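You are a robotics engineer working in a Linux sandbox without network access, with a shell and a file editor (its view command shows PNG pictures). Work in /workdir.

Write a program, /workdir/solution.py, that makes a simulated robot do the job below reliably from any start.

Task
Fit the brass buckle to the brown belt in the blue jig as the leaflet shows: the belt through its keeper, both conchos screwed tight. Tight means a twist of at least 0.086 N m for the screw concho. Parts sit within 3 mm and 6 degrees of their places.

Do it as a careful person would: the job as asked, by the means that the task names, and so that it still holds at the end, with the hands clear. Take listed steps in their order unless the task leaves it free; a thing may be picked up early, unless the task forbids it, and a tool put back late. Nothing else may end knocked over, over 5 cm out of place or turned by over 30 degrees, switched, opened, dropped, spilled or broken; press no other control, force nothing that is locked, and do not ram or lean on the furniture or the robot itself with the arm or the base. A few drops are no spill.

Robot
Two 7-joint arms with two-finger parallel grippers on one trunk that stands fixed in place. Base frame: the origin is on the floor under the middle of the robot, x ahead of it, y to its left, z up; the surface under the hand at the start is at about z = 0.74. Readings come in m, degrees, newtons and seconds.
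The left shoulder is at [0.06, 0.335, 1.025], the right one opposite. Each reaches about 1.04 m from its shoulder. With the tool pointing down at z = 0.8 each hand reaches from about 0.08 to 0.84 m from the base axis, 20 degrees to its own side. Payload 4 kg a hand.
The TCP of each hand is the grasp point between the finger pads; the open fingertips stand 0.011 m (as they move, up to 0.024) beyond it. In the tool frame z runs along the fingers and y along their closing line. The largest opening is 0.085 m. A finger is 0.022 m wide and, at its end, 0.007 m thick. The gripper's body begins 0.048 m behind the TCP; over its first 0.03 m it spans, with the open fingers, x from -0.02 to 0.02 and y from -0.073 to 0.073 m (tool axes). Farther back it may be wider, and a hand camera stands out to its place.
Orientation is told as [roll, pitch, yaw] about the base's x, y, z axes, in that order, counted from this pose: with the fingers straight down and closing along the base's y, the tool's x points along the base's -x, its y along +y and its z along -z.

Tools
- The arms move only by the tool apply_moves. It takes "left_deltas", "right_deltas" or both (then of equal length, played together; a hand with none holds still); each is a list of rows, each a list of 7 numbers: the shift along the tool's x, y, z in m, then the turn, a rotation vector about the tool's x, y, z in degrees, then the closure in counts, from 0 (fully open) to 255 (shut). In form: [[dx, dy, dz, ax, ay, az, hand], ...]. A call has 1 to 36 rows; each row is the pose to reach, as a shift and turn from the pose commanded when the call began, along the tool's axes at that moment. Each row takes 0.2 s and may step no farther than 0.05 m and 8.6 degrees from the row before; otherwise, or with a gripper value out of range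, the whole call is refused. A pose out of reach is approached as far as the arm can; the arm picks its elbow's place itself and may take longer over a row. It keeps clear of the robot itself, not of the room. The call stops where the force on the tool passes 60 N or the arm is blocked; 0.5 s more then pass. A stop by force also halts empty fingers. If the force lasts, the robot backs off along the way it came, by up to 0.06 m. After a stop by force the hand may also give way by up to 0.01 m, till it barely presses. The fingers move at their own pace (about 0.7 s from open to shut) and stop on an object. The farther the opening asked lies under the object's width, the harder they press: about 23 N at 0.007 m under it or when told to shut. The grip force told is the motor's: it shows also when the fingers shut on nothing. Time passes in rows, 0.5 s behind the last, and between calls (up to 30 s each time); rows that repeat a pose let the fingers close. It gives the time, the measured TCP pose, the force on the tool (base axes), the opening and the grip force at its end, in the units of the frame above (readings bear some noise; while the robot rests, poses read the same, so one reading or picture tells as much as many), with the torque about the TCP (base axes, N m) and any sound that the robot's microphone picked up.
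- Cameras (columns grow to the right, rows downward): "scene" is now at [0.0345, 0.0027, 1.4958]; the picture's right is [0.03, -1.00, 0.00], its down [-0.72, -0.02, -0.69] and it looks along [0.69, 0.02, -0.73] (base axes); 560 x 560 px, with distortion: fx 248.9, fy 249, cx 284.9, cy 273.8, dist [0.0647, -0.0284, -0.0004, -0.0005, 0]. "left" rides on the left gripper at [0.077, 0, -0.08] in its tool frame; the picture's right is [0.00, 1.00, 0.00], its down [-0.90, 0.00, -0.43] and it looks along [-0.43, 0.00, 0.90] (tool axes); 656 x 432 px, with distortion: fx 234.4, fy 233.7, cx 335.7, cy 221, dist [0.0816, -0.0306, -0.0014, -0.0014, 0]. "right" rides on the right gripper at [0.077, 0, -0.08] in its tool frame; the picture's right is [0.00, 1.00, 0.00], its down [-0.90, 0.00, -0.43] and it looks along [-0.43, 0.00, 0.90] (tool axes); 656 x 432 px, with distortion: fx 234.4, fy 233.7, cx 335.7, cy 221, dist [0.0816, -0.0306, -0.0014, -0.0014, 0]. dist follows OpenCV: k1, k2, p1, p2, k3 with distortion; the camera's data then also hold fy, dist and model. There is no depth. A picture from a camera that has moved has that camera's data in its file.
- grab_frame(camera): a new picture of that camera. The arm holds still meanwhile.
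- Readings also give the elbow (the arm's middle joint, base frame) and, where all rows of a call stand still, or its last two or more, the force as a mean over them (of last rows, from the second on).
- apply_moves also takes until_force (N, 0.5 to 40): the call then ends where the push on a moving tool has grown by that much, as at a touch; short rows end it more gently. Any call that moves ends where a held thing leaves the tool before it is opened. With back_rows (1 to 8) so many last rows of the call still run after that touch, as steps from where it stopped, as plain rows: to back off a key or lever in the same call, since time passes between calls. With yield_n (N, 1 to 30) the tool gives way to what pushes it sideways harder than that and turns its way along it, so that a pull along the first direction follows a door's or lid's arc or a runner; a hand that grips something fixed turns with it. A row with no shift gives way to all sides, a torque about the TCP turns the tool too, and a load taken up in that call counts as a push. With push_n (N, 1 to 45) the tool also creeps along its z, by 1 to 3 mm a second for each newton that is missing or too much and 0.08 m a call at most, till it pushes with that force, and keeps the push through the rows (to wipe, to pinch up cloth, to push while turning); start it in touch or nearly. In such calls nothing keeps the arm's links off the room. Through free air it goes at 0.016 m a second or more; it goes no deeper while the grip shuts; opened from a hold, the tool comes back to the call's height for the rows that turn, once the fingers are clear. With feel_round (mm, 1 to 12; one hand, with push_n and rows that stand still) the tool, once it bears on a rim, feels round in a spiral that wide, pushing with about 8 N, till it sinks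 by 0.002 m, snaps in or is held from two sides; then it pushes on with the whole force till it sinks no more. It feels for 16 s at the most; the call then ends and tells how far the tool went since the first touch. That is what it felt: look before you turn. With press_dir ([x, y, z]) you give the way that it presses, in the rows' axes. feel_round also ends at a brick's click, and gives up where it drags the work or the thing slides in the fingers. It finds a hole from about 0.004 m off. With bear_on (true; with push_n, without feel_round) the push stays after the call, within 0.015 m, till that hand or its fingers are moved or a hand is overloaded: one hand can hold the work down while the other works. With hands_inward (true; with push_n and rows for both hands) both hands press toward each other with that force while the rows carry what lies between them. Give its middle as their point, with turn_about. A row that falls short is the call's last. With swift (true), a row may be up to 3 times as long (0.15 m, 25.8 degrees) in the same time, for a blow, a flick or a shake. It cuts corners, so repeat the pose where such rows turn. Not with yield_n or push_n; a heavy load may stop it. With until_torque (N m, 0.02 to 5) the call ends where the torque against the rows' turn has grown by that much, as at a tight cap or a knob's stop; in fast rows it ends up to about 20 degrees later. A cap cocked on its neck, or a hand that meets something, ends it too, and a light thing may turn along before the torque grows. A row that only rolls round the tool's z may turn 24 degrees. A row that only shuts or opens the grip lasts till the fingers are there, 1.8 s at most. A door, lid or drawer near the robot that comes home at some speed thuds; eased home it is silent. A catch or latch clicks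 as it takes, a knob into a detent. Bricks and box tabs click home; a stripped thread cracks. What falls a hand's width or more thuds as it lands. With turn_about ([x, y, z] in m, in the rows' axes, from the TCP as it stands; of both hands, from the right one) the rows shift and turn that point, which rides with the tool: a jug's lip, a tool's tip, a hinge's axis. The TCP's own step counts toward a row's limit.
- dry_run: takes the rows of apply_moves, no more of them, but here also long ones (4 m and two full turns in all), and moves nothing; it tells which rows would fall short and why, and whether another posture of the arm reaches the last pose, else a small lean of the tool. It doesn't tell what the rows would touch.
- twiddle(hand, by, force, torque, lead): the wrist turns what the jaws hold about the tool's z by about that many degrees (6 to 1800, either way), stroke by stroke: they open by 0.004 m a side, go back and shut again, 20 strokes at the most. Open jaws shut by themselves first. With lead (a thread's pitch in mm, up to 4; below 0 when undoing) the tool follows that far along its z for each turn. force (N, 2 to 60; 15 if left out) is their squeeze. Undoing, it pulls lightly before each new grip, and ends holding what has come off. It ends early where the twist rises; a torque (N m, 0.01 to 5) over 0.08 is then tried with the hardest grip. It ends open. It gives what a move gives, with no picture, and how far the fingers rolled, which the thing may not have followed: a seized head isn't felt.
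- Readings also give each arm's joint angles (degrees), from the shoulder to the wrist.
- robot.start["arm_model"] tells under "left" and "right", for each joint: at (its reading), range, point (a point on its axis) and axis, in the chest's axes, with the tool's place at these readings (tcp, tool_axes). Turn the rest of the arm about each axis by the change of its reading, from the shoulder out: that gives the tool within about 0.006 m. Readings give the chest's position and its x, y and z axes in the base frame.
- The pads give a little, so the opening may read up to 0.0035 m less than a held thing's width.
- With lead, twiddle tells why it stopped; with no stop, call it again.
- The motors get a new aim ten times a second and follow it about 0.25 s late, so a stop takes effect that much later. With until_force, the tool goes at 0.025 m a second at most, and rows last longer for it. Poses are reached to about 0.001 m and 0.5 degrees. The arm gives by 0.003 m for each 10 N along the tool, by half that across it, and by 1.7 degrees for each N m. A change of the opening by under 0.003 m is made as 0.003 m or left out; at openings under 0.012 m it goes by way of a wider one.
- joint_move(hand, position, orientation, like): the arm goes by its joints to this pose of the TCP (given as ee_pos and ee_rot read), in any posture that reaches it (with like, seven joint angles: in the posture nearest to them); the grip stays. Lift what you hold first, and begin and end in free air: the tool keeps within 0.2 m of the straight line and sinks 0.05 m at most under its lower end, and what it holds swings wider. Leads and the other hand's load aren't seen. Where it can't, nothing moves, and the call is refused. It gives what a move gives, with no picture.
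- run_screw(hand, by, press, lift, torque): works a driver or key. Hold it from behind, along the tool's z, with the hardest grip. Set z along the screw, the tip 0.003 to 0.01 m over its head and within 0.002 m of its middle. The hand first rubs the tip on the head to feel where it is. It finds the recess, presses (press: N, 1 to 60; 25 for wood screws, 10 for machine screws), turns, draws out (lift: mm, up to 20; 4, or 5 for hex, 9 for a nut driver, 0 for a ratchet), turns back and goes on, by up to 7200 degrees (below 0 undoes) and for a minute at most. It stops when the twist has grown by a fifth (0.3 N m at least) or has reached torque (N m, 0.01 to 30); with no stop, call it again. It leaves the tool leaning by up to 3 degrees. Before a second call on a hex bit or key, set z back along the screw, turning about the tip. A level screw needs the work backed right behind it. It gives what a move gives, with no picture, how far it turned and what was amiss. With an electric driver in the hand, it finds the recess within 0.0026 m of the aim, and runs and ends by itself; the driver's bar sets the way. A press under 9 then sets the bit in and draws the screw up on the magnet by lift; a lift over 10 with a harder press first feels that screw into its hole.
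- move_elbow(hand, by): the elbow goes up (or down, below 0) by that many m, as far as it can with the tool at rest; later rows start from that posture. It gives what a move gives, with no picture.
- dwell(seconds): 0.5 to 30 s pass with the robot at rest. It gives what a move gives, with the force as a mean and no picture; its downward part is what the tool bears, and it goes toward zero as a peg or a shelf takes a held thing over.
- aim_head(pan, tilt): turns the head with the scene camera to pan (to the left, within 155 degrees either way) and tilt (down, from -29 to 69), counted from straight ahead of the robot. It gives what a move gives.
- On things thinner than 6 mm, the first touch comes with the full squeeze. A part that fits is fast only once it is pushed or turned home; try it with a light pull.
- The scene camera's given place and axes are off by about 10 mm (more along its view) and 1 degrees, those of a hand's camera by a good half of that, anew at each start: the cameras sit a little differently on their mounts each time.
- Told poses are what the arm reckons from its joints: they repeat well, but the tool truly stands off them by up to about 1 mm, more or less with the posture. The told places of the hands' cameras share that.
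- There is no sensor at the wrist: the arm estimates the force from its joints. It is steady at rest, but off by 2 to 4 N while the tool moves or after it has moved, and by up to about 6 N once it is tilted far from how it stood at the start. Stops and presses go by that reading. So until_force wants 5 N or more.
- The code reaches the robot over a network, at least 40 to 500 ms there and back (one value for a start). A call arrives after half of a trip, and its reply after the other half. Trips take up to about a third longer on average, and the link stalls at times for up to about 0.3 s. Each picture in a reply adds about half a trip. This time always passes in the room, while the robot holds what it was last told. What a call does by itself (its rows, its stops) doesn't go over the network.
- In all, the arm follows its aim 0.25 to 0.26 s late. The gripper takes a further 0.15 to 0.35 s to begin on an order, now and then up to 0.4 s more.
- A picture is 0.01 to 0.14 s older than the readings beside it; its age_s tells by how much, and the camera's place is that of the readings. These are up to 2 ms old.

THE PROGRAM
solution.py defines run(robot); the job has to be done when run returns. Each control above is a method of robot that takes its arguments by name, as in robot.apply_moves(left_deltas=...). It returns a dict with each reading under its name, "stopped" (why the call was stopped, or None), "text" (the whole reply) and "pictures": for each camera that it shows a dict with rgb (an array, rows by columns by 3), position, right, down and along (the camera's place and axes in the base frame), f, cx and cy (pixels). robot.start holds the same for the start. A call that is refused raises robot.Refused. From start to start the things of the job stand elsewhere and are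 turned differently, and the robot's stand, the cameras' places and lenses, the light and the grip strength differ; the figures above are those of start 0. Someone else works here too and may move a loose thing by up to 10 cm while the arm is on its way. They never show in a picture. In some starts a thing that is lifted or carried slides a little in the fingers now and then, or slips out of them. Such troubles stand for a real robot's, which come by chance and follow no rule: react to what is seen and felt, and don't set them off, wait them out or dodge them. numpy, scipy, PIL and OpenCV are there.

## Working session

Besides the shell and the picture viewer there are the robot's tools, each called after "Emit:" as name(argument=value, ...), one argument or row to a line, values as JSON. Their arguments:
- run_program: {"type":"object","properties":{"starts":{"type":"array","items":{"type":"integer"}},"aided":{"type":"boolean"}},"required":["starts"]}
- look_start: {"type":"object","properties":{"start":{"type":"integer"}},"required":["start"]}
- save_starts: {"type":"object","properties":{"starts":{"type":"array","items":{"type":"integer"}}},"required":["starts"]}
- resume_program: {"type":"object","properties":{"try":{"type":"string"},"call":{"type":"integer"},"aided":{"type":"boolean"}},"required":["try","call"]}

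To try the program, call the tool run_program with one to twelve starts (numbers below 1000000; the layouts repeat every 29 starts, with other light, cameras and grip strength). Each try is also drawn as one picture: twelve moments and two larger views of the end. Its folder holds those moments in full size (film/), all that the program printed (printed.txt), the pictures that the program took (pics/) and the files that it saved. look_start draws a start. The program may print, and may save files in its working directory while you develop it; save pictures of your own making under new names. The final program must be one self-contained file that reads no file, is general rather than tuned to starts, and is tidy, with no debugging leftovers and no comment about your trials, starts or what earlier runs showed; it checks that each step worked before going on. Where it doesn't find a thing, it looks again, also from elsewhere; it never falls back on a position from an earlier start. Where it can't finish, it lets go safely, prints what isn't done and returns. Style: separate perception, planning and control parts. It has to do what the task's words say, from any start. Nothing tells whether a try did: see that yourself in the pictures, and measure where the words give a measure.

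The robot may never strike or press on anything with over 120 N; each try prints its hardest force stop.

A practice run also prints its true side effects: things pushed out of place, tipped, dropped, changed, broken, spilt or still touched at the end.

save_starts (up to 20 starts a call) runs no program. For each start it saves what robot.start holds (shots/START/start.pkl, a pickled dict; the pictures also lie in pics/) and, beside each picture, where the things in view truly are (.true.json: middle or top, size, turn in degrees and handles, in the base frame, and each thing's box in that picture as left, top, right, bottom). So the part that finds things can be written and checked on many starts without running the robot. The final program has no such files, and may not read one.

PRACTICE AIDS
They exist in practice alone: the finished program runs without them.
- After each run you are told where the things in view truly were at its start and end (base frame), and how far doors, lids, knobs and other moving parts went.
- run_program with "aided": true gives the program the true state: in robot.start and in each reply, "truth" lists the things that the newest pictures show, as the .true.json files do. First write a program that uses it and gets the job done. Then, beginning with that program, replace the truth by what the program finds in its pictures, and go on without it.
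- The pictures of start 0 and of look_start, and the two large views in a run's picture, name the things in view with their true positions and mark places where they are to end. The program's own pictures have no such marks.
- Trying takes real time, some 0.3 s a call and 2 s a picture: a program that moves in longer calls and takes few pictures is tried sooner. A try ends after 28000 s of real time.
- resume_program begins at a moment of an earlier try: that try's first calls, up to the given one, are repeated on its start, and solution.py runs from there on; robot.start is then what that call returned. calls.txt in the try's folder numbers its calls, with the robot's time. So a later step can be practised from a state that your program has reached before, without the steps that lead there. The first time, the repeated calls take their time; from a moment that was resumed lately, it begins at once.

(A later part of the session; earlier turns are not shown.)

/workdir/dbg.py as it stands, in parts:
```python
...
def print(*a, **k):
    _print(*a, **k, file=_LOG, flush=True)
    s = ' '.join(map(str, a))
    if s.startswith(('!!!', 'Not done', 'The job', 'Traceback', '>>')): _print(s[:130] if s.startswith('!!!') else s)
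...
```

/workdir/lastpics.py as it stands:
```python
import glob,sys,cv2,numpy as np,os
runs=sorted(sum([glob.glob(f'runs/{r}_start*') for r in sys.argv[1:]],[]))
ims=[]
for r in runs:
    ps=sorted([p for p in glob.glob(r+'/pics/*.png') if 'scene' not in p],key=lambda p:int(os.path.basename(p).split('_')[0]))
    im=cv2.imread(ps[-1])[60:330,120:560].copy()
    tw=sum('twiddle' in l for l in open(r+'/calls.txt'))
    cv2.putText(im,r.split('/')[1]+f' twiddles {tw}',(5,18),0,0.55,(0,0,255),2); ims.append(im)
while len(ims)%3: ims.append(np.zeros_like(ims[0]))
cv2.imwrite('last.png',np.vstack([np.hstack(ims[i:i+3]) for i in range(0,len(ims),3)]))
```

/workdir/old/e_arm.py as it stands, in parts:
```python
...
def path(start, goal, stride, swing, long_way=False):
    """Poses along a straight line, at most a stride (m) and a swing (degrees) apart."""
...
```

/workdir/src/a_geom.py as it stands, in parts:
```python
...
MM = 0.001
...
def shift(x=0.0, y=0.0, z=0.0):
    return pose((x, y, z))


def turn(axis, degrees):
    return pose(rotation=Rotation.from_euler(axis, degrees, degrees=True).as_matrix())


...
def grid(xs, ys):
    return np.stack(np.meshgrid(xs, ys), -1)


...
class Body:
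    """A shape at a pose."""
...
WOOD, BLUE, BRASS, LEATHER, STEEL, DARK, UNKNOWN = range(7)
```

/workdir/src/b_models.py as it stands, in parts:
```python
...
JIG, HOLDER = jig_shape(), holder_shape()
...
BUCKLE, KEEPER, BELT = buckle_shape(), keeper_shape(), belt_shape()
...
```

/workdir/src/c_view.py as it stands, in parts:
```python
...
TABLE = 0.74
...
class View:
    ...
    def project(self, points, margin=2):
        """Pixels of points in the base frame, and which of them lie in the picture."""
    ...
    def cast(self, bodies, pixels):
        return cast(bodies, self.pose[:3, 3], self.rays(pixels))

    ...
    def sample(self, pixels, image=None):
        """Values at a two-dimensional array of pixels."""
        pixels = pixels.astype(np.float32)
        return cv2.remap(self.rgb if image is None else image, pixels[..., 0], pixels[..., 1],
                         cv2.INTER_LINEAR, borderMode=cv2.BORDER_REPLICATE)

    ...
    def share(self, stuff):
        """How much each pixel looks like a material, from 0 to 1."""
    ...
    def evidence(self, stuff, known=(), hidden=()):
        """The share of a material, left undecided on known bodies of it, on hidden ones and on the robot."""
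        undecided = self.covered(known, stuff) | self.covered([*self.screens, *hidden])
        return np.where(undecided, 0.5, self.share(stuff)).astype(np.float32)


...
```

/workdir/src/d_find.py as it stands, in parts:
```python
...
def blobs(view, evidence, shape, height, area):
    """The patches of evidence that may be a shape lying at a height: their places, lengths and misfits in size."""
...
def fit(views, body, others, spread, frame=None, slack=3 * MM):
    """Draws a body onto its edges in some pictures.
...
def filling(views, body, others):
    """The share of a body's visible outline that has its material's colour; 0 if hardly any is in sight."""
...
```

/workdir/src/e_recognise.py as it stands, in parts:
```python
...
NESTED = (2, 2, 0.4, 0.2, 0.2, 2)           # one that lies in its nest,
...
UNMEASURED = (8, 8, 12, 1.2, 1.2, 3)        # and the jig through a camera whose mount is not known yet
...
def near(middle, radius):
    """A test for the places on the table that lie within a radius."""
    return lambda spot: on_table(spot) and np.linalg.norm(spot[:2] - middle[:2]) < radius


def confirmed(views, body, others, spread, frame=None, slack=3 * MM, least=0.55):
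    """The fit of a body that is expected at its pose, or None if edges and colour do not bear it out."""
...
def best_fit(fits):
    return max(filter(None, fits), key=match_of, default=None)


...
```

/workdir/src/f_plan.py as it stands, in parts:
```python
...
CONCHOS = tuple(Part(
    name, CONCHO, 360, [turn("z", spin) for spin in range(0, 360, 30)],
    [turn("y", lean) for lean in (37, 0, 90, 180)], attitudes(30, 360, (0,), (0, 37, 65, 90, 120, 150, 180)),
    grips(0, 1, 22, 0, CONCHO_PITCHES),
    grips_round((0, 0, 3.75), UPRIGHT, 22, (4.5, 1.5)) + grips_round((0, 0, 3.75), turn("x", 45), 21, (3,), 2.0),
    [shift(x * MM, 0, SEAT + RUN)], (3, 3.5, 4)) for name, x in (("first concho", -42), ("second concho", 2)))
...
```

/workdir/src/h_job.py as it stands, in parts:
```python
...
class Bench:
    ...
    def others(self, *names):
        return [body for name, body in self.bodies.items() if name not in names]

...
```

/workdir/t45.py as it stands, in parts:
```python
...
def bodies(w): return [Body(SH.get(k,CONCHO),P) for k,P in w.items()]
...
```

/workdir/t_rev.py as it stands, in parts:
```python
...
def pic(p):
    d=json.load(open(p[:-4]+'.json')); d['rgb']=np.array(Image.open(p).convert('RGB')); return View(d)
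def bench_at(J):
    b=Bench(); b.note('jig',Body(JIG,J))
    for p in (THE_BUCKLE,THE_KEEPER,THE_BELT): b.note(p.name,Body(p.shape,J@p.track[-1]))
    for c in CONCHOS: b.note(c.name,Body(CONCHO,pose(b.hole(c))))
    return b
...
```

Emit:
run_program(
  starts=[3000,3001,3002,3003,3004,3005,3006,3007,3008,3009,3010,3011],
  aided=false,
)

```text
start 3000: the program ran to its end; ended at 646 s after 210 calls; force stops 0; side effects: none; picture: runs/057_start3000/film.png
truly, at the start (base frame, m): brass buckle middle [0.632, 0.353, 0.744], turned -14.0 degrees; belt keeper middle [0.744, 0.378, 0.747], turned -11.0 degrees; drilled belt strap middle [0.515, 0.06, 0.773], turned -100.0 degrees; screw concho middle [0.705, -0.114, 0.758], turned -90.0 degrees; screw concho middle [0.705, -0.166, 0.758], turned -90.0 degrees; brass buckle prong middle [0.589, 0.363, 0.751], turned to -0.0 degrees (shut 0.0, open 75.0); thumb nut middle [0.605, 0.575, 0.747], turned -90.0 degrees; drive punch middle [0.77, 0.523, 0.782], turned -90.0 degrees
truly, at the end (base frame, m): brass buckle middle [0.705, 0.152, 0.765], turned -89.0 degrees; belt keeper middle [0.705, 0.062, 0.769], turned -90.0 degrees; drilled belt strap middle [0.706, 0.07, 0.797], turned -89.0 degrees; screw concho middle [0.705, 0.142, 0.77], turned 19.0 degrees; screw concho middle [0.705, 0.098, 0.77], turned 42.0 degrees; thumb nut middle [0.605, 0.575, 0.747], turned -90.0 degrees; thumb nut middle [0.605, 0.65, 0.747], turned -90.0 degrees; stop pin middle [0.68, 0.645, 0.761], turned -90.0 degrees; drive punch middle [0.77, 0.559, 0.782], turned -90.0 degrees; drive punch middle [0.77, 0.595, 0.782], turned -90.0 degrees; drive punch middle [0.77, 0.523, 0.782], turned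 -90.0 degrees; drive punch middle [0.77, 0.631, 0.782], turned -90.0 degrees; drive punch middle [0.77, 0.667, 0.782], turned -90.0 degrees
truly, parts that move: brass buckle prong turns from 0 (shut) to 75 (open) degrees: -0 at the start, -0 to -0 on the way, -0 at the end
The job is done.

start 3001: the program ran to its end; ended at 650 s after 198 calls; force stops 0; side effects: none; picture: runs/057_start3001/film.png
truly, at the start (base frame, m): brass buckle middle [0.51, 0.078, 0.744], turned -25.0 degrees; belt keeper middle [0.615, 0.188, 0.747], turned 64.0 degrees; drilled belt strap middle [0.551, -0.211, 0.773], turned -102.0 degrees; screw concho middle [0.655, -0.264, 0.758], turned -90.0 degrees; screw concho middle [0.655, -0.316, 0.758], turned -90.0 degrees; brass buckle prong middle [0.47, 0.097, 0.751], turned to -0.0 degrees (shut 0.0, open 75.0)
truly, at the end (base frame, m): brass buckle middle [0.655, 0.002, 0.765], turned -89.0 degrees; belt keeper middle [0.655, -0.088, 0.769], turned 90.0 degrees; drilled belt strap middle [0.655, -0.08, 0.797], turned -90.0 degrees; screw concho middle [0.655, -0.008, 0.77], turned 28.0 degrees; screw concho middle [0.655, -0.052, 0.77], turned 24.0 degrees; thumb nut middle [0.555, 0.5, 0.747], turned -90.0 degrees; thumb nut middle [0.555, 0.425, 0.747], turned -90.0 degrees; stop pin middle [0.63, 0.495, 0.761], turned -90.0 degrees; drive punch middle [0.72, 0.517, 0.782], turned -90.0 degrees; drive punch middle [0.72, 0.481, 0.782], turned -90.0 degrees; drive punch middle [0.72, 0.445, 0.782], turned -90.0 degrees; drive punch middle [0.72, 0.409, 0.782], turned -90.0 degrees; drive punch middle [0.72, 0.373, 0.782], turned -90.0 degrees
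truly, parts that move: brass buckle prong turns from 0 (shut) to 75 (open) degrees: -0 at the start, -0 to -0 on the way, -0 at the end
The job is done.

start 3002: the program ran to its end; ended at 621 s after 214 calls; force stops 0; side effects: none; picture: runs/057_start3002/film.png
truly, at the start (base frame, m): brass buckle middle [0.628, 0.256, 0.744], turned -1.0 degrees; belt keeper middle [0.668, 0.001, 0.747], turned -2.0 degrees; drilled belt strap middle [0.56, 0.018, 0.773], turned -84.0 degrees; screw concho middle [0.755, -0.164, 0.758], turned -90.0 degrees; screw concho middle [0.755, -0.216, 0.758], turned -90.0 degrees; brass buckle prong middle [0.584, 0.257, 0.751], turned to -0.0 degrees (shut 0.0, open 75.0); thumb nut middle [0.655, 0.525, 0.747], turned -90.0 degrees
truly, at the end (base frame, m): brass buckle middle [0.755, 0.102, 0.765], turned -89.0 degrees; belt keeper middle [0.755, 0.012, 0.769], turned -91.0 degrees; drilled belt strap middle [0.755, 0.02, 0.797], turned -90.0 degrees; screw concho middle [0.755, 0.092, 0.77], turned 37.0 degrees; screw concho middle [0.755, 0.048, 0.77], turned -4.0 degrees; thumb nut middle [0.655, 0.525, 0.747], turned -90.0 degrees; thumb nut middle [0.655, 0.6, 0.747], turned -90.0 degrees; stop pin middle [0.73, 0.595, 0.761], turned -90.0 degrees
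truly, parts that move: brass buckle prong turns from 0 (shut) to 75 (open) degrees: -0 at the start, -0 to -0 on the way, -0 at the end
The job is done.

start 3003: the program ran to its end; ended at 712 s after 209 calls; force stops 0; side effects: none; picture: runs/057_start3003/film.png
truly, at the start (base frame, m): brass buckle middle [0.668, 0.402, 0.744], turned 62.0 degrees; belt keeper middle [0.737, 0.253, 0.747], turned 3.0 degrees; drilled belt strap middle [0.588, 0.023, 0.773], turned -112.0 degrees; screw concho middle [0.705, -0.164, 0.758], turned -90.0 degrees; screw concho middle [0.705, -0.216, 0.758], turned -90.0 degrees; brass buckle prong middle [0.648, 0.363, 0.751], turned to -0.0 degrees (shut 0.0, open 75.0); thumb nut middle [0.605, 0.525, 0.747], turned -90.0 degrees; drive punch middle [0.77, 0.473, 0.782], turned -90.0 degrees; drive punch middle [0.77, 0.509, 0.782], turned -90.0 degrees; thumb nut middle [0.605, 0.6, 0.747], turned -90.0 degrees
truly, at the end (base frame, m): brass buckle middle [0.705, 0.103, 0.765], turned -90.0 degrees; belt keeper middle [0.705, 0.012, 0.769], turned -90.0 degrees; drilled belt strap middle [0.706, 0.02, 0.797], turned -90.0 degrees; screw concho middle [0.705, 0.093, 0.77], turned 47.0 degrees; screw concho middle [0.705, 0.049, 0.77], turned 41.0 degrees; thumb nut middle [0.605, 0.525, 0.747], turned -90.0 degrees; thumb nut middle [0.605, 0.6, 0.747], turned -90.0 degrees; drive punch middle [0.77, 0.617, 0.782], turned -90.0 degrees
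truly, parts that move: brass buckle prong turns from 0 (shut) to 75 (open) degrees: -0 at the start, -0 to -0 on the way, -0 at the end
The job is done.

start 3004: the program ran to its end; ended at 951 s after 289 calls; force stops 0; side effects: none; picture: runs/057_start3004/film.png
truly, at the start (base frame, m): brass buckle middle [0.56, 0.117, 0.744], turned 130.0 degrees; belt keeper middle [0.636, 0.286, 0.747], turned -98.0 degrees; drilled belt strap middle [0.558, -0.137, 0.773], turned -98.0 degrees; screw concho middle [0.705, -0.214, 0.758], turned -90.0 degrees; screw concho middle [0.705, -0.266, 0.758], turned -90.0 degrees; brass buckle prong middle [0.588, 0.083, 0.751], turned to -0.0 degrees (shut 0.0, open 75.0)
truly, at the end (base frame, m): brass buckle middle [0.705, 0.052, 0.765], turned -89.0 degrees; belt keeper middle [0.705, -0.038, 0.769], turned 91.0 degrees; drilled belt strap middle [0.706, -0.03, 0.797], turned -89.0 degrees; screw concho middle [0.705, 0.042, 0.77], turned -139.0 degrees; screw concho middle [0.705, -0.002, 0.77], turned 22.0 degrees; thumb nut middle [0.605, 0.55, 0.747], turned -90.0 degrees; thumb nut middle [0.605, 0.475, 0.747], turned -90.0 degrees; stop pin middle [0.68, 0.545, 0.761], turned -90.0 degrees; drive punch middle [0.77, 0.567, 0.782], turned -90.0 degrees; drive punch middle [0.77, 0.531, 0.782], turned -90.0 degrees; drive punch middle [0.77, 0.495, 0.782], turned -90.0 degrees; drive punch middle [0.77, 0.459, 0.782], turned -90.0 degrees
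truly, parts that move: brass buckle prong turns from 0 (shut) to 75 (open) degrees: -0 at the start, -0 to -0 on the way, -0 at the end
stopped in row 3 (right hand): the held thing left the tool; the commanded pose is now the measured one
stopped in row 4 (right hand): the held thing left the tool; the commanded pose is now the measured one
The job is done.

start 3005: the program ran to its end; ended at 1883 s after 797 calls; force stops 0; side effects: none; picture: runs/057_start3005/film.png
truly, at the start (base frame, m): brass buckle middle [0.655, 0.195, 0.744], turned 122.0 degrees; belt keeper middle [0.644, 0.064, 0.747], turned 139.0 degrees; drilled belt strap middle [0.563, -0.091, 0.773], turned -96.0 degrees; screw concho middle [0.755, -0.264, 0.758], turned -90.0 degrees; screw concho middle [0.755, -0.316, 0.758], turned -90.0 degrees; brass buckle prong middle [0.679, 0.157, 0.751], turned to -0.0 degrees (shut 0.0, open 75.0); thumb nut middle [0.655, 0.425, 0.747], turned -90.0 degrees; drive punch middle [0.82, 0.373, 0.782], turned -90.0 degrees
truly, at the end (base frame, m): brass buckle middle [0.755, 0.002, 0.764], turned -90.0 degrees; belt keeper middle [0.755, -0.088, 0.769], turned -90.0 degrees; drilled belt strap middle [0.756, -0.079, 0.797], turned -90.0 degrees; screw concho middle [0.755, -0.264, 0.758], turned -90.0 degrees; screw concho middle [0.755, -0.316, 0.758], turned -90.0 degrees; thumb nut middle [0.655, 0.5, 0.747], turned -90.0 degrees; thumb nut middle [0.655, 0.425, 0.747], turned -90.0 degrees; stop pin middle [0.73, 0.495, 0.761], turned -90.0 degrees
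truly, parts that move: brass buckle prong turns from 0 (shut) to 75 (open) degrees: -0 at the start, -0 to -0 on the way, -0 at the end
stopped in row 9 (left hand): the held thing left the tool; the commanded pose is now the measured one
stopped in row 5 (left hand): the held thing left the tool; the commanded pose is now the measured one
stopped in row 4 (left hand): the held thing left the tool; the commanded pose is now the measured one
the buckle was not found
the buckle was not found
the buckle was not found
the buckle was not found
the buckle was not found
the buckle was not found
the buckle was not found
the buckle was not found
the buckle was not found
the buckle was not found
the buckle was not found
the buckle was not found
the buckle was not found
the buckle was not found
the buckle was not found
the buckle was not found
the buckle was not found
the buckle was not found
the buckle was not found
the buckle was not found
the buckle was not found
Not done: the buckle is not in its place.
Not done: the first concho is not screwed tight.
Not done: the second concho is not screwed tight.

start 3006: the program ran to its end; ended at 916 s after 313 calls; force stops 0; side effects: none; picture: runs/057_start3006/film.png
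truly, at the start (base frame, m): brass buckle middle [0.69, 0.305, 0.744], turned 77.0 degrees; belt keeper middle [0.569, 0.106, 0.747], turned -12.0 degrees; drilled belt strap middle [0.602, -0.083, 0.773], turned -97.0 degrees; screw concho middle [0.755, -0.214, 0.758], turned -90.0 degrees; screw concho middle [0.755, -0.266, 0.758], turned -90.0 degrees; brass buckle prong middle [0.68, 0.262, 0.751], turned to -0.0 degrees (shut 0.0, open 75.0)
truly, at the end (base frame, m): brass buckle middle [0.755, 0.052, 0.765], turned -90.0 degrees; belt keeper middle [0.755, -0.038, 0.769], turned 90.0 degrees; drilled belt strap middle [0.756, -0.03, 0.797], turned -89.0 degrees; screw concho middle [0.755, 0.042, 0.77], turned -74.0 degrees; thumb nut middle [0.655, 0.55, 0.747], turned -90.0 degrees; thumb nut middle [0.655, 0.475, 0.747], turned -90.0 degrees
truly, parts that move: brass buckle prong turns from 0 (shut) to 75 (open) degrees: -0 at the start, -0 to -0 on the way, -0 at the end
stopped in row 6 (left hand): the held thing left the tool; the commanded pose is now the measured one
stopped in row 8 (right hand): the held thing left the tool; the commanded pose is now the measured one
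the right arm fell short
The job is done.

start 3007: the program ran to its end; ended at 667 s after 210 calls; force stops 0; side effects: none; picture: runs/057_start3007/film.png
truly, at the start (base frame, m): brass buckle middle [0.734, 0.344, 0.744], turned 60.0 degrees; belt keeper middle [0.596, 0.155, 0.747], turned -70.0 degrees; drilled belt strap middle [0.54, 0.013, 0.773], turned -126.0 degrees; screw concho middle [0.705, -0.114, 0.758], turned -90.0 degrees; screw concho middle [0.705, -0.166, 0.758], turned -90.0 degrees
truly, at the end (base frame, m): brass buckle middle [0.705, 0.153, 0.765], turned -90.0 degrees; belt keeper middle [0.705, 0.063, 0.769], turned -90.0 degrees; drilled belt strap middle [0.706, 0.071, 0.797], turned -90.0 degrees; screw concho middle [0.705, 0.143, 0.77], turned 20.0 degrees; screw concho middle [0.705, 0.099, 0.77], turned 45.0 degrees; thumb nut middle [0.605, 0.575, 0.747], turned -90.0 degrees; thumb nut middle [0.605, 0.65, 0.747], turned -90.0 degrees; stop pin middle [0.68, 0.645, 0.761], turned -90.0 degrees; drive punch middle [0.77, 0.559, 0.782], turned -90.0 degrees; drive punch middle [0.77, 0.595, 0.782], turned -90.0 degrees; drive punch middle [0.77, 0.523, 0.782], turned -90.0 degrees; drive punch middle [0.77, 0.631, 0.782], turned -90.0 degrees; drive punch middle [0.77, 0.667, 0.782], turned -90.0 degrees
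truly, parts that move: brass buckle prong turns from 0 (shut) to 75 (open) degrees: -0 at the start, -0 to -0 on the way, -0 at the end
The job is done.

start 3008: the program ran to its end; ended at 796 s after 247 calls; force stops 0; side effects: none; picture: runs/057_start3008/film.png
truly, at the start (base frame, m): brass buckle middle [0.614, 0.311, 0.744], turned -152.0 degrees; belt keeper middle [0.654, 0.218, 0.747], turned -70.0 degrees; drilled belt strap middle [0.501, 0.069, 0.773], turned -126.0 degrees; screw concho middle [0.655, -0.164, 0.758], turned -90.0 degrees; screw concho middle [0.655, -0.216, 0.758], turned -90.0 degrees; brass buckle prong middle [0.653, 0.332, 0.751], turned to -0.0 degrees (shut 0.0, open 75.0); thumb nut middle [0.555, 0.525, 0.747], turned -90.0 degrees; drive punch middle [0.72, 0.473, 0.782], turned -90.0 degrees; drive punch middle [0.72, 0.509, 0.782], turned -90.0 degrees
truly, at the end (base frame, m): brass buckle middle [0.655, 0.102, 0.765], turned -89.0 degrees; belt keeper middle [0.655, 0.012, 0.769], turned -90.0 degrees; drilled belt strap middle [0.655, 0.02, 0.797], turned -89.0 degrees; screw concho middle [0.655, 0.092, 0.77], turned 1.0 degrees; screw concho middle [0.655, 0.048, 0.77], turned 27.0 degrees; thumb nut middle [0.555, 0.525, 0.747], turned -90.0 degrees; thumb nut middle [0.555, 0.6, 0.747], turned -90.0 degrees; stop pin middle [0.63, 0.595, 0.761], turned -90.0 degrees; drive punch middle [0.72, 0.545, 0.782], turned -90.0 degrees; drive punch middle [0.72, 0.581, 0.782], turned -90.0 degrees; drive punch middle [0.72, 0.509, 0.782], turned -90.0 degrees; drive punch middle [0.72, 0.617, 0.782], turned -90.0 degrees; drive punch middle [0.72, 0.473, 0.782], turned -90.0 degrees
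truly, parts that move: brass buckle prong turns from 0 (shut) to 75 (open) degrees: -0 at the start, -0 to -0 on the way, -0 at the end
The job is done.

start 3009: the program ran to its end; ended at 660 s after 219 calls; force stops 0; side effects: none; picture: runs/057_start3009/film.png
truly, at the start (base frame, m): brass buckle middle [0.57, 0.23, 0.744], turned -15.0 degrees; belt keeper middle [0.615, -0.047, 0.747], turned 170.0 degrees; drilled belt strap middle [0.513, -0.011, 0.773], turned -116.0 degrees; screw concho middle [0.705, -0.264, 0.758], turned -90.0 degrees; screw concho middle [0.705, -0.316, 0.758], turned -90.0 degrees; brass buckle prong middle [0.527, 0.241, 0.751], turned to -0.0 degrees (shut 0.0, open 75.0)
truly, at the end (base frame, m): brass buckle middle [0.705, 0.001, 0.765], turned -90.0 degrees; belt keeper middle [0.705, -0.088, 0.769], turned -90.0 degrees; drilled belt strap middle [0.705, -0.08, 0.797], turned -90.0 degrees; screw concho middle [0.705, -0.009, 0.77], turned 44.0 degrees; screw concho middle [0.705, -0.053, 0.77], turned 22.0 degrees; thumb nut middle [0.605, 0.5, 0.747], turned -90.0 degrees; thumb nut middle [0.605, 0.425, 0.747], turned -90.0 degrees; stop pin middle [0.68, 0.495, 0.761], turned -90.0 degrees; drive punch middle [0.77, 0.517, 0.782], turned -90.0 degrees; drive punch middle [0.77, 0.481, 0.782], turned -90.0 degrees; drive punch middle [0.77, 0.445, 0.782], turned -90.0 degrees
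truly, parts that move: brass buckle prong turns from 0 (shut) to 75 (open) degrees: -0 at the start, -0 to -0 on the way, -0 at the end
stopped in row 9 (right hand): the held thing left the tool; the commanded pose is now the measured one
The job is done.

start 3010: the program ran to its end; ended at 667 s after 206 calls; force stops 0; side effects: none; picture: runs/057_start3010/film.png
truly, at the start (base frame, m): brass buckle middle [0.498, 0.267, 0.744], turned -164.0 degrees; belt keeper middle [0.547, -0.022, 0.747], turned 93.0 degrees; drilled belt strap middle [0.452, -0.038, 0.773], turned -93.0 degrees; screw concho middle [0.655, -0.214, 0.758], turned -90.0 degrees; screw concho middle [0.655, -0.266, 0.758], turned -90.0 degrees; brass buckle prong middle [0.54, 0.28, 0.751], turned to -0.0 degrees (shut 0.0, open 75.0)
truly, at the end (base frame, m): brass buckle middle [0.655, 0.052, 0.765], turned -89.0 degrees; belt keeper middle [0.655, -0.038, 0.769], turned 90.0 degrees; drilled belt strap middle [0.655, -0.03, 0.797], turned -90.0 degrees; screw concho middle [0.655, 0.042, 0.77], turned 5.0 degrees; screw concho middle [0.655, -0.002, 0.77], turned 32.0 degrees; thumb nut middle [0.555, 0.55, 0.747], turned -90.0 degrees; thumb nut middle [0.555, 0.475, 0.747], turned -90.0 degrees; stop pin middle [0.63, 0.545, 0.761], turned -90.0 degrees; drive punch middle [0.72, 0.567, 0.782], turned -90.0 degrees; drive punch middle [0.72, 0.531, 0.782], turned -90.0 degrees; drive punch middle [0.72, 0.495, 0.782], turned -90.0 degrees; drive punch middle [0.72, 0.459, 0.782], turned -90.0 degrees; drive punch middle [0.72, 0.423, 0.782], turned -90.0 degrees
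truly, parts that move: brass buckle prong turns from 0 (shut) to 75 (open) degrees: -0 at the start, -0 to -0 on the way, -0 at the end
The job is done.

start 3011: the program ran to its end; ended at 598 s after 201 calls; force stops 0; side effects: none; picture: runs/057_start3011/film.png
truly, at the start (base frame, m): brass buckle middle [0.59, 0.266, 0.744], turned -174.0 degrees; belt keeper middle [0.568, 0.094, 0.747], turned -124.0 degrees; drilled belt strap middle [0.569, -0.15, 0.773], turned -126.0 degrees; screw concho middle [0.705, -0.264, 0.758], turned -90.0 degrees; screw concho middle [0.705, -0.316, 0.758], turned -90.0 degrees; brass buckle prong middle [0.634, 0.27, 0.751], turned to -0.0 degrees (shut 0.0, open 75.0); thumb nut middle [0.605, 0.425, 0.747], turned -90.0 degrees; thumb nut middle [0.605, 0.5, 0.747], turned -90.0 degrees; stop pin middle [0.68, 0.495, 0.761], turned -90.0 degrees; drive punch middle [0.77, 0.445, 0.782], turned -90.0 degrees
truly, at the end (base frame, m): brass buckle middle [0.705, 0.003, 0.765], turned -90.0 degrees; belt keeper middle [0.705, -0.087, 0.769], turned -90.0 degrees; drilled belt strap middle [0.705, -0.079, 0.797], turned -89.0 degrees; screw concho middle [0.705, -0.007, 0.77], turned 33.0 degrees; screw concho middle [0.705, -0.051, 0.77], turned 28.0 degrees; thumb nut middle [0.605, 0.5, 0.747], turned -90.0 degrees; thumb nut middle [0.605, 0.425, 0.747], turned -90.0 degrees; stop pin middle [0.68, 0.495, 0.761], turned -90.0 degrees; drive punch middle [0.77, 0.517, 0.782], turned -90.0 degrees; drive punch middle [0.77, 0.481, 0.782], turned -90.0 degrees; drive punch middle [0.77, 0.445, 0.782], turned -90.0 degrees
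truly, parts that move: brass buckle prong turns from 0 (shut) to 75 (open) degrees: -0 at the start, -0 to -0 on the way, -0 at the end
The job is done.
```

```bash
cd /workdir && python3 lastpics.py 057 && cp last.png last057.png && cat > t_3005.py <<'E'
import glob,os,cv2,numpy as np
r='runs/057_start3005'
ps=sorted(glob.glob(r+'/pics/*.png'),key=lambda p:int(os.path.basename(p).split('_')[0]))
print(len(ps),[os.path.basename(p)[:-4] for p in ps][:110])
E
python3 t_3005.py
```

```text
308 ['000_scene', '000_left', '000_right', '008_scene', '010_right', '013_right', '016_right', '019_right', '022_right', '027_left', '030_left', '033_left', '036_left', '039_left', '042_left', '044_left', '047_left', '049_left', '051_left', '055_left', '061_left', '070_left', '073_left', '075_left', '077_left', '079_left', '083_left', '089_left', '097_left', '099_left', '101_left', '103_left', '105_left', '109_scene', '111_left', '113_left', '115_left', '117_left', '120_left', '124_left', '129_left', '137_left', '139_left', '142_left', '144_left', '146_left', '150_scene', '152_left', '154_left', '156_left', '158_left', '160_left', '164_left', '169_left', '177_left', '179_left', '181_left', '183_left', '185_left', '189_scene', '191_left', '193_left', '195_left', '197_left', '199_left', '203_left', '208_left', '210_left', '212_left', '216_left', '220_left', '223_left', '225_left', '227_left', '229_left', '231_left', '236_right', '242_right', '244_right', '250_right', '252_right', '258_right', '261_right', '263_right', '265_right', '267_right', '270_right', '272_right', '275_right', '280_right', '283_right', '285_right', '288_right', '291_right', '294_right', '299_right', '302_right', '305_right', '308_scene', '310_right', '312_right', '314_right', '317_left', '320_right', '322_right', '324_right',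 '328_left', '331_left', '334_scene', '336_right']
```

View /workdir/last057.png

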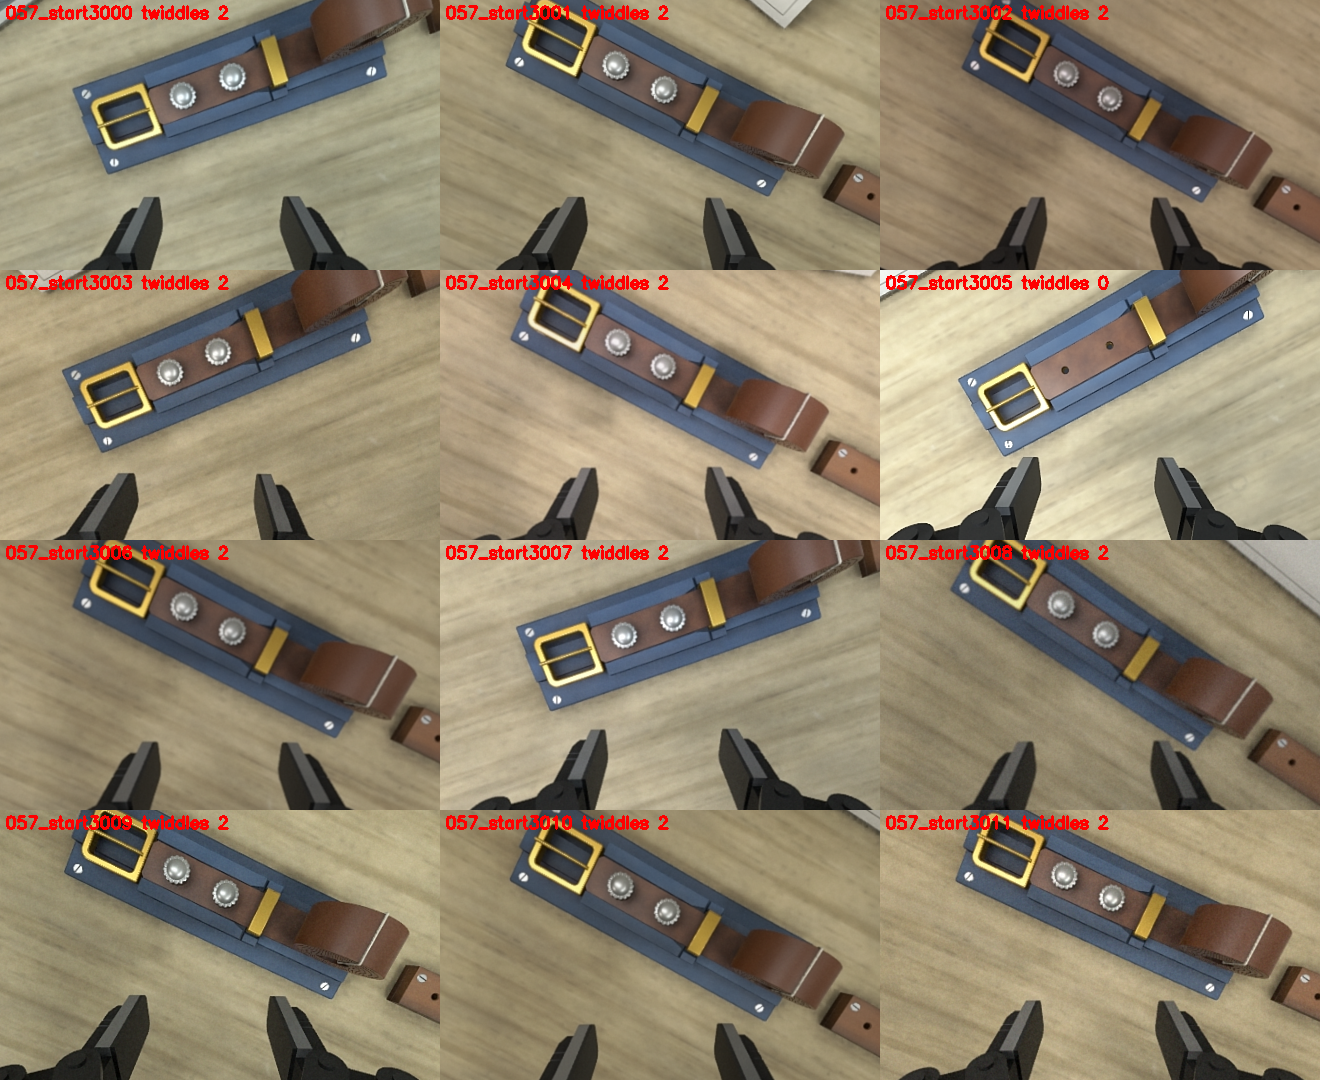

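```bash
cd /workdir && cat > t_3005.py <<'E'
from t_rev import *
r='runs/057_start3005'
ims=[]
for n in ['272_right','275_right','280_right','283_right','285_right','288_right','291_right','294_right','299_right','310_right','312_right','317_left']:
    v=pic(f'{r}/pics/{n}.png')
    a=v.rgb.astype(np.uint8)[:,:,::-1].copy()
    s=(v.share(BRASS)*255).astype(np.uint8)
    cv2.putText(a,n,(5,25),0,0.8,(0,0,255),2)
    ims.append(np.vstack([cv2.resize(a,(410,270)),cv2.resize(np.dstack([s]*3),(410,270))]))
cv2.imwrite('m.png',np.vstack([np.hstack(ims[i:i+4]) for i in range(0,12,4)]))
E
python3 t_3005.py
```

```text
(no output)
```

View /workdir/m.png

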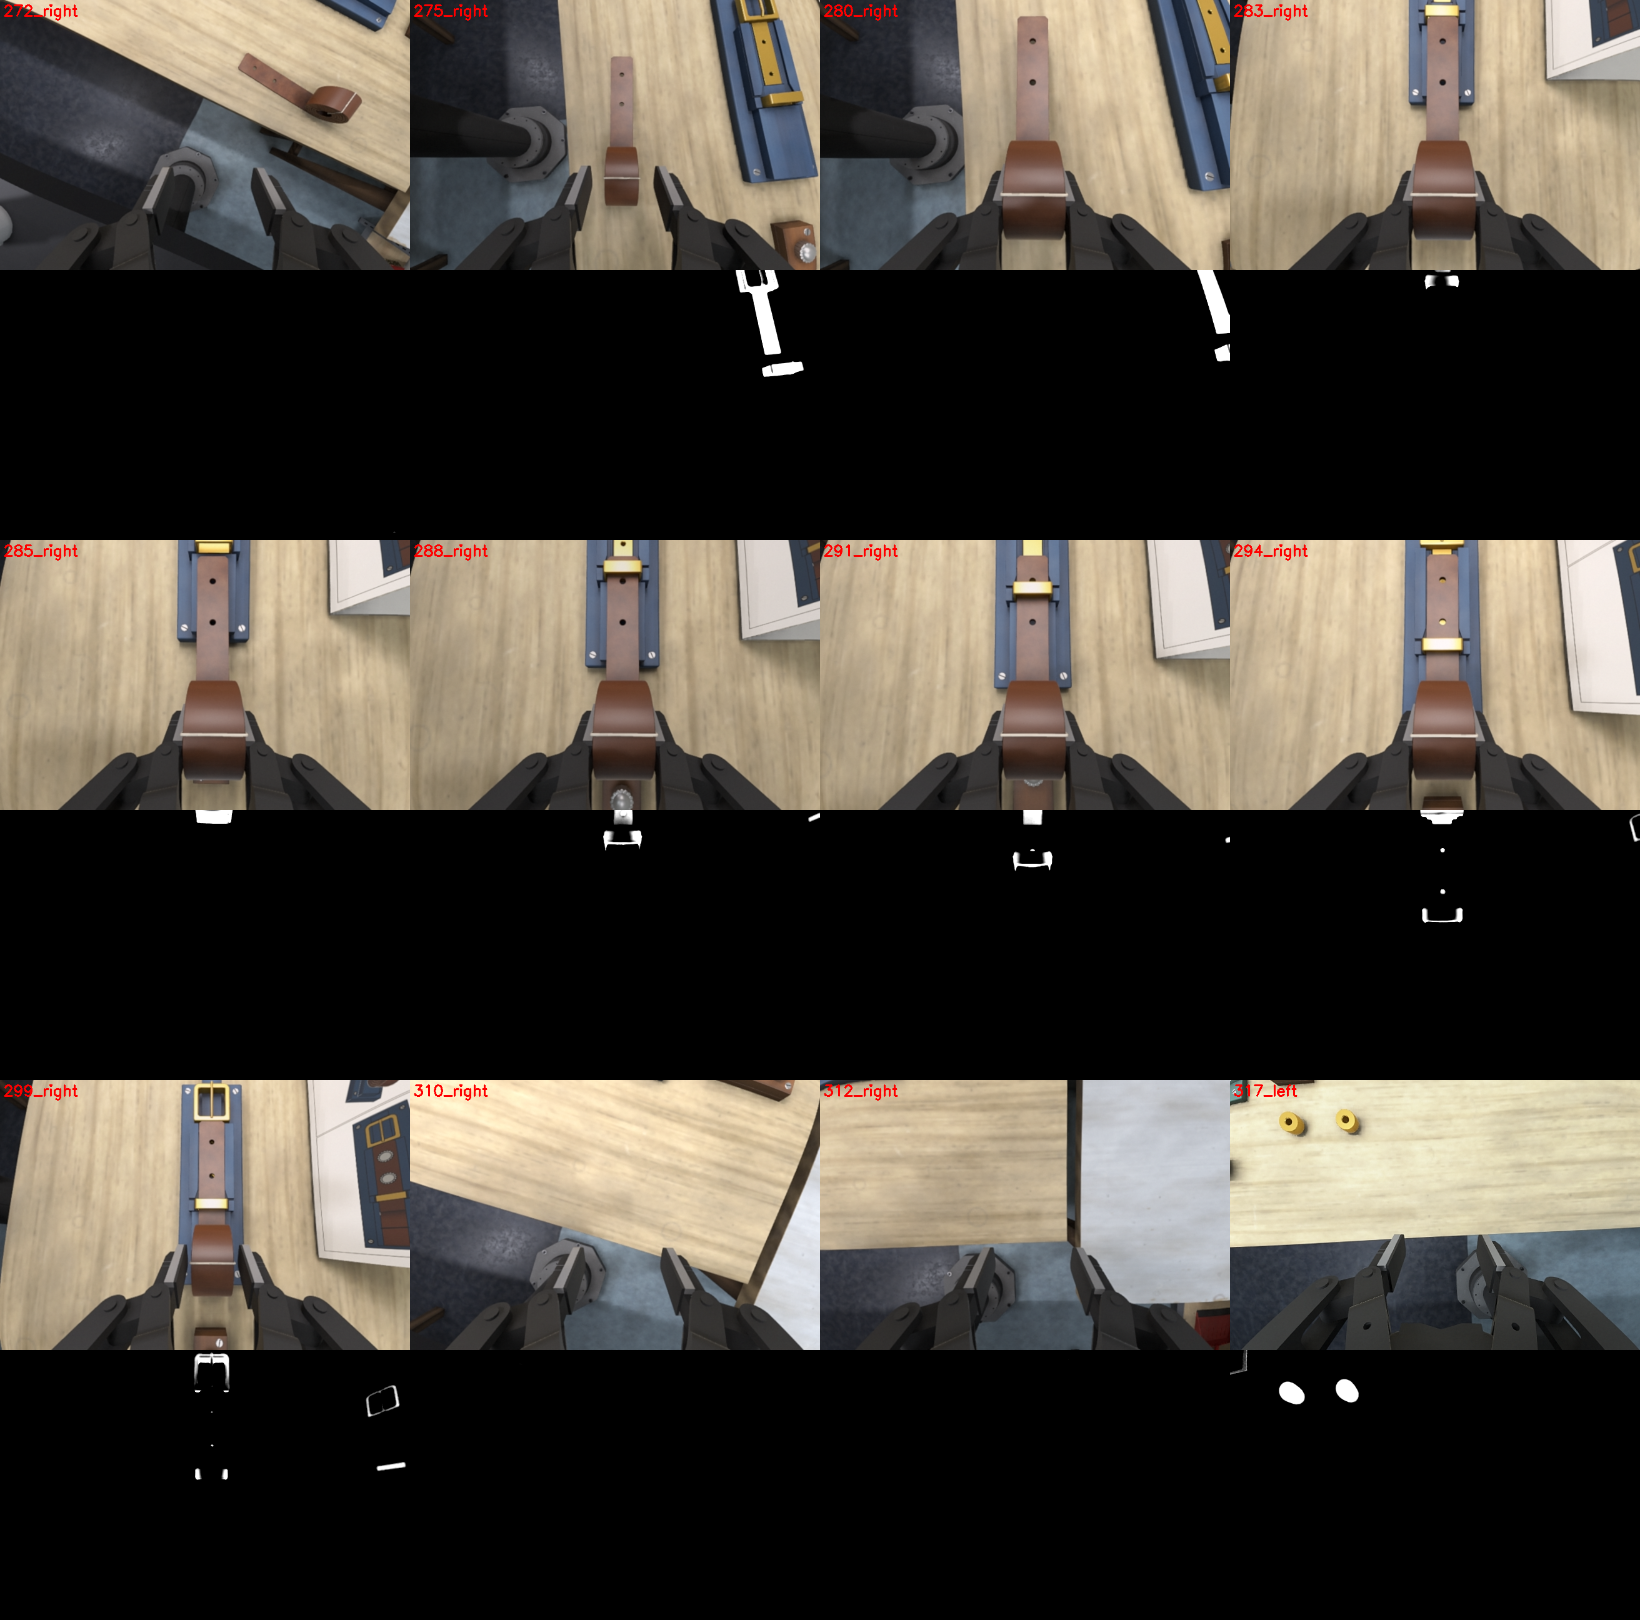

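```bash
cd /workdir && cat > t_3005.py <<'E'
from t_rev import *
r='runs/057_start3005'
J=shift(.755,-.05,TABLE)@turn('z',-90)
def bench3(J):
    b=bench_at(J)
    for c in CONCHOS: del b.bodies[c.name]
    return b
ims=[]
for n in ['302_right','305_right','322_right','324_right','328_left','331_left']:
    v=pic(f'{r}/pics/{n}.png'); b=bench3(J)
    a=v.rgb.astype(np.uint8)[:,:,::-1].copy(); s=(v.share(BRASS)*255).astype(np.uint8)
    cv2.putText(a,n,(5,25),0,0.8,(0,0,255),2); ims.append(np.vstack([cv2.resize(a,(492,324)),cv2.resize(np.dstack([s]*3),(492,324))]))
    if not v.project(b['buckle'].middle)[1]: continue
    for it in range(3):
        f=best_fit(confirmed([v],Body(JIG,shift(x,y,z)@J),b.others('jig'),UNMEASURED,J,8*MM,least=0.2) for x,y,z in ([(0,0,0)] if it else product((-.006,0,.006),(-.006,0,.006),(0,))))
        if f is None: break
        v.pose=J@inverse(f.pose)@v.pose
    if f is None: continue
    body=b['buckle']; g=fit([v],body,b.others('buckle'),NESTED); body=Body(BUCKLE,g.pose)
    print(n,'jig',round(f.match,2),'buckle',round(g.match,2),round(filling([v],body,b.others('buckle')),2))
    px,ins=v.project(body.points); P=grid(*np.linspace(px[ins].min(0),px[ins].max(0),70).T)
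    _,_,st,ow=v.cast([body,*b.others('buckle')],P.reshape(-1,2)); own=(ow==0)&(st==BRASS)
    T=v.sample(P,v.tints).reshape(-1,3)[own]; S=v.sample(P,v.share(BRASS)).ravel()[own]; C=v.sample(P).reshape(-1,3)[own]
    print('  low-share tints',np.percentile(T[S<.3],(10,50,90),axis=0).round(2).tolist(),np.median(C[S<.3],0))
    ev=v.evidence(BRASS,b.others('buckle'))
    print('  blobs',[(p[:2].round(3),round(m,2)) for p,_,m in blobs(v,ev,BUCKLE,TABLE+18*MM,near(body.middle,0.2))])
cv2.imwrite('m.png',np.vstack([np.hstack(ims[i:i+3]) for i in range(0,6,3)]))
E
python3 t_3005.py
```

```text
302_right jig 0.97 buckle 0.72 0.38
  low-share tints [[-0.07, -0.12, -0.45], [-0.03, -0.02, 0.07], [0.06, 0.14, 0.24]] [231.75    213.98535 179.15625]
  blobs [(array([0.771, 0.055]), np.float64(1.8))]
305_right jig 0.97 buckle 0.69 0.38
  low-share tints [[-0.05, -0.13, -0.4], [-0.02, -0.02, 0.06], [0.06, 0.14, 0.23]] [226.70703 208.6289  176.6831 ]
  blobs [(array([0.775, 0.049]), np.float64(2.18))]
324_right jig 0.92 buckle 0.55 0.48
  low-share tints [[-0.07, -0.2, -0.78], [-0.03, -0.06, -0.22], [0.03, 0.1, 0.18]] [180.22266 163.3711  130.77148]
  blobs [(array([0.761, 0.032]), np.float64(1.97))]
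331_left jig 0.99 buckle 0.68 0.56
  low-share tints [[-0.05, -0.11, -0.47], [-0.02, 0.01, 0.06], [0.04, 0.12, 0.24]] [226.125   221.70605 186.46582]
  blobs [(array([0.768, 0.041]), np.float64(1.78))]
```

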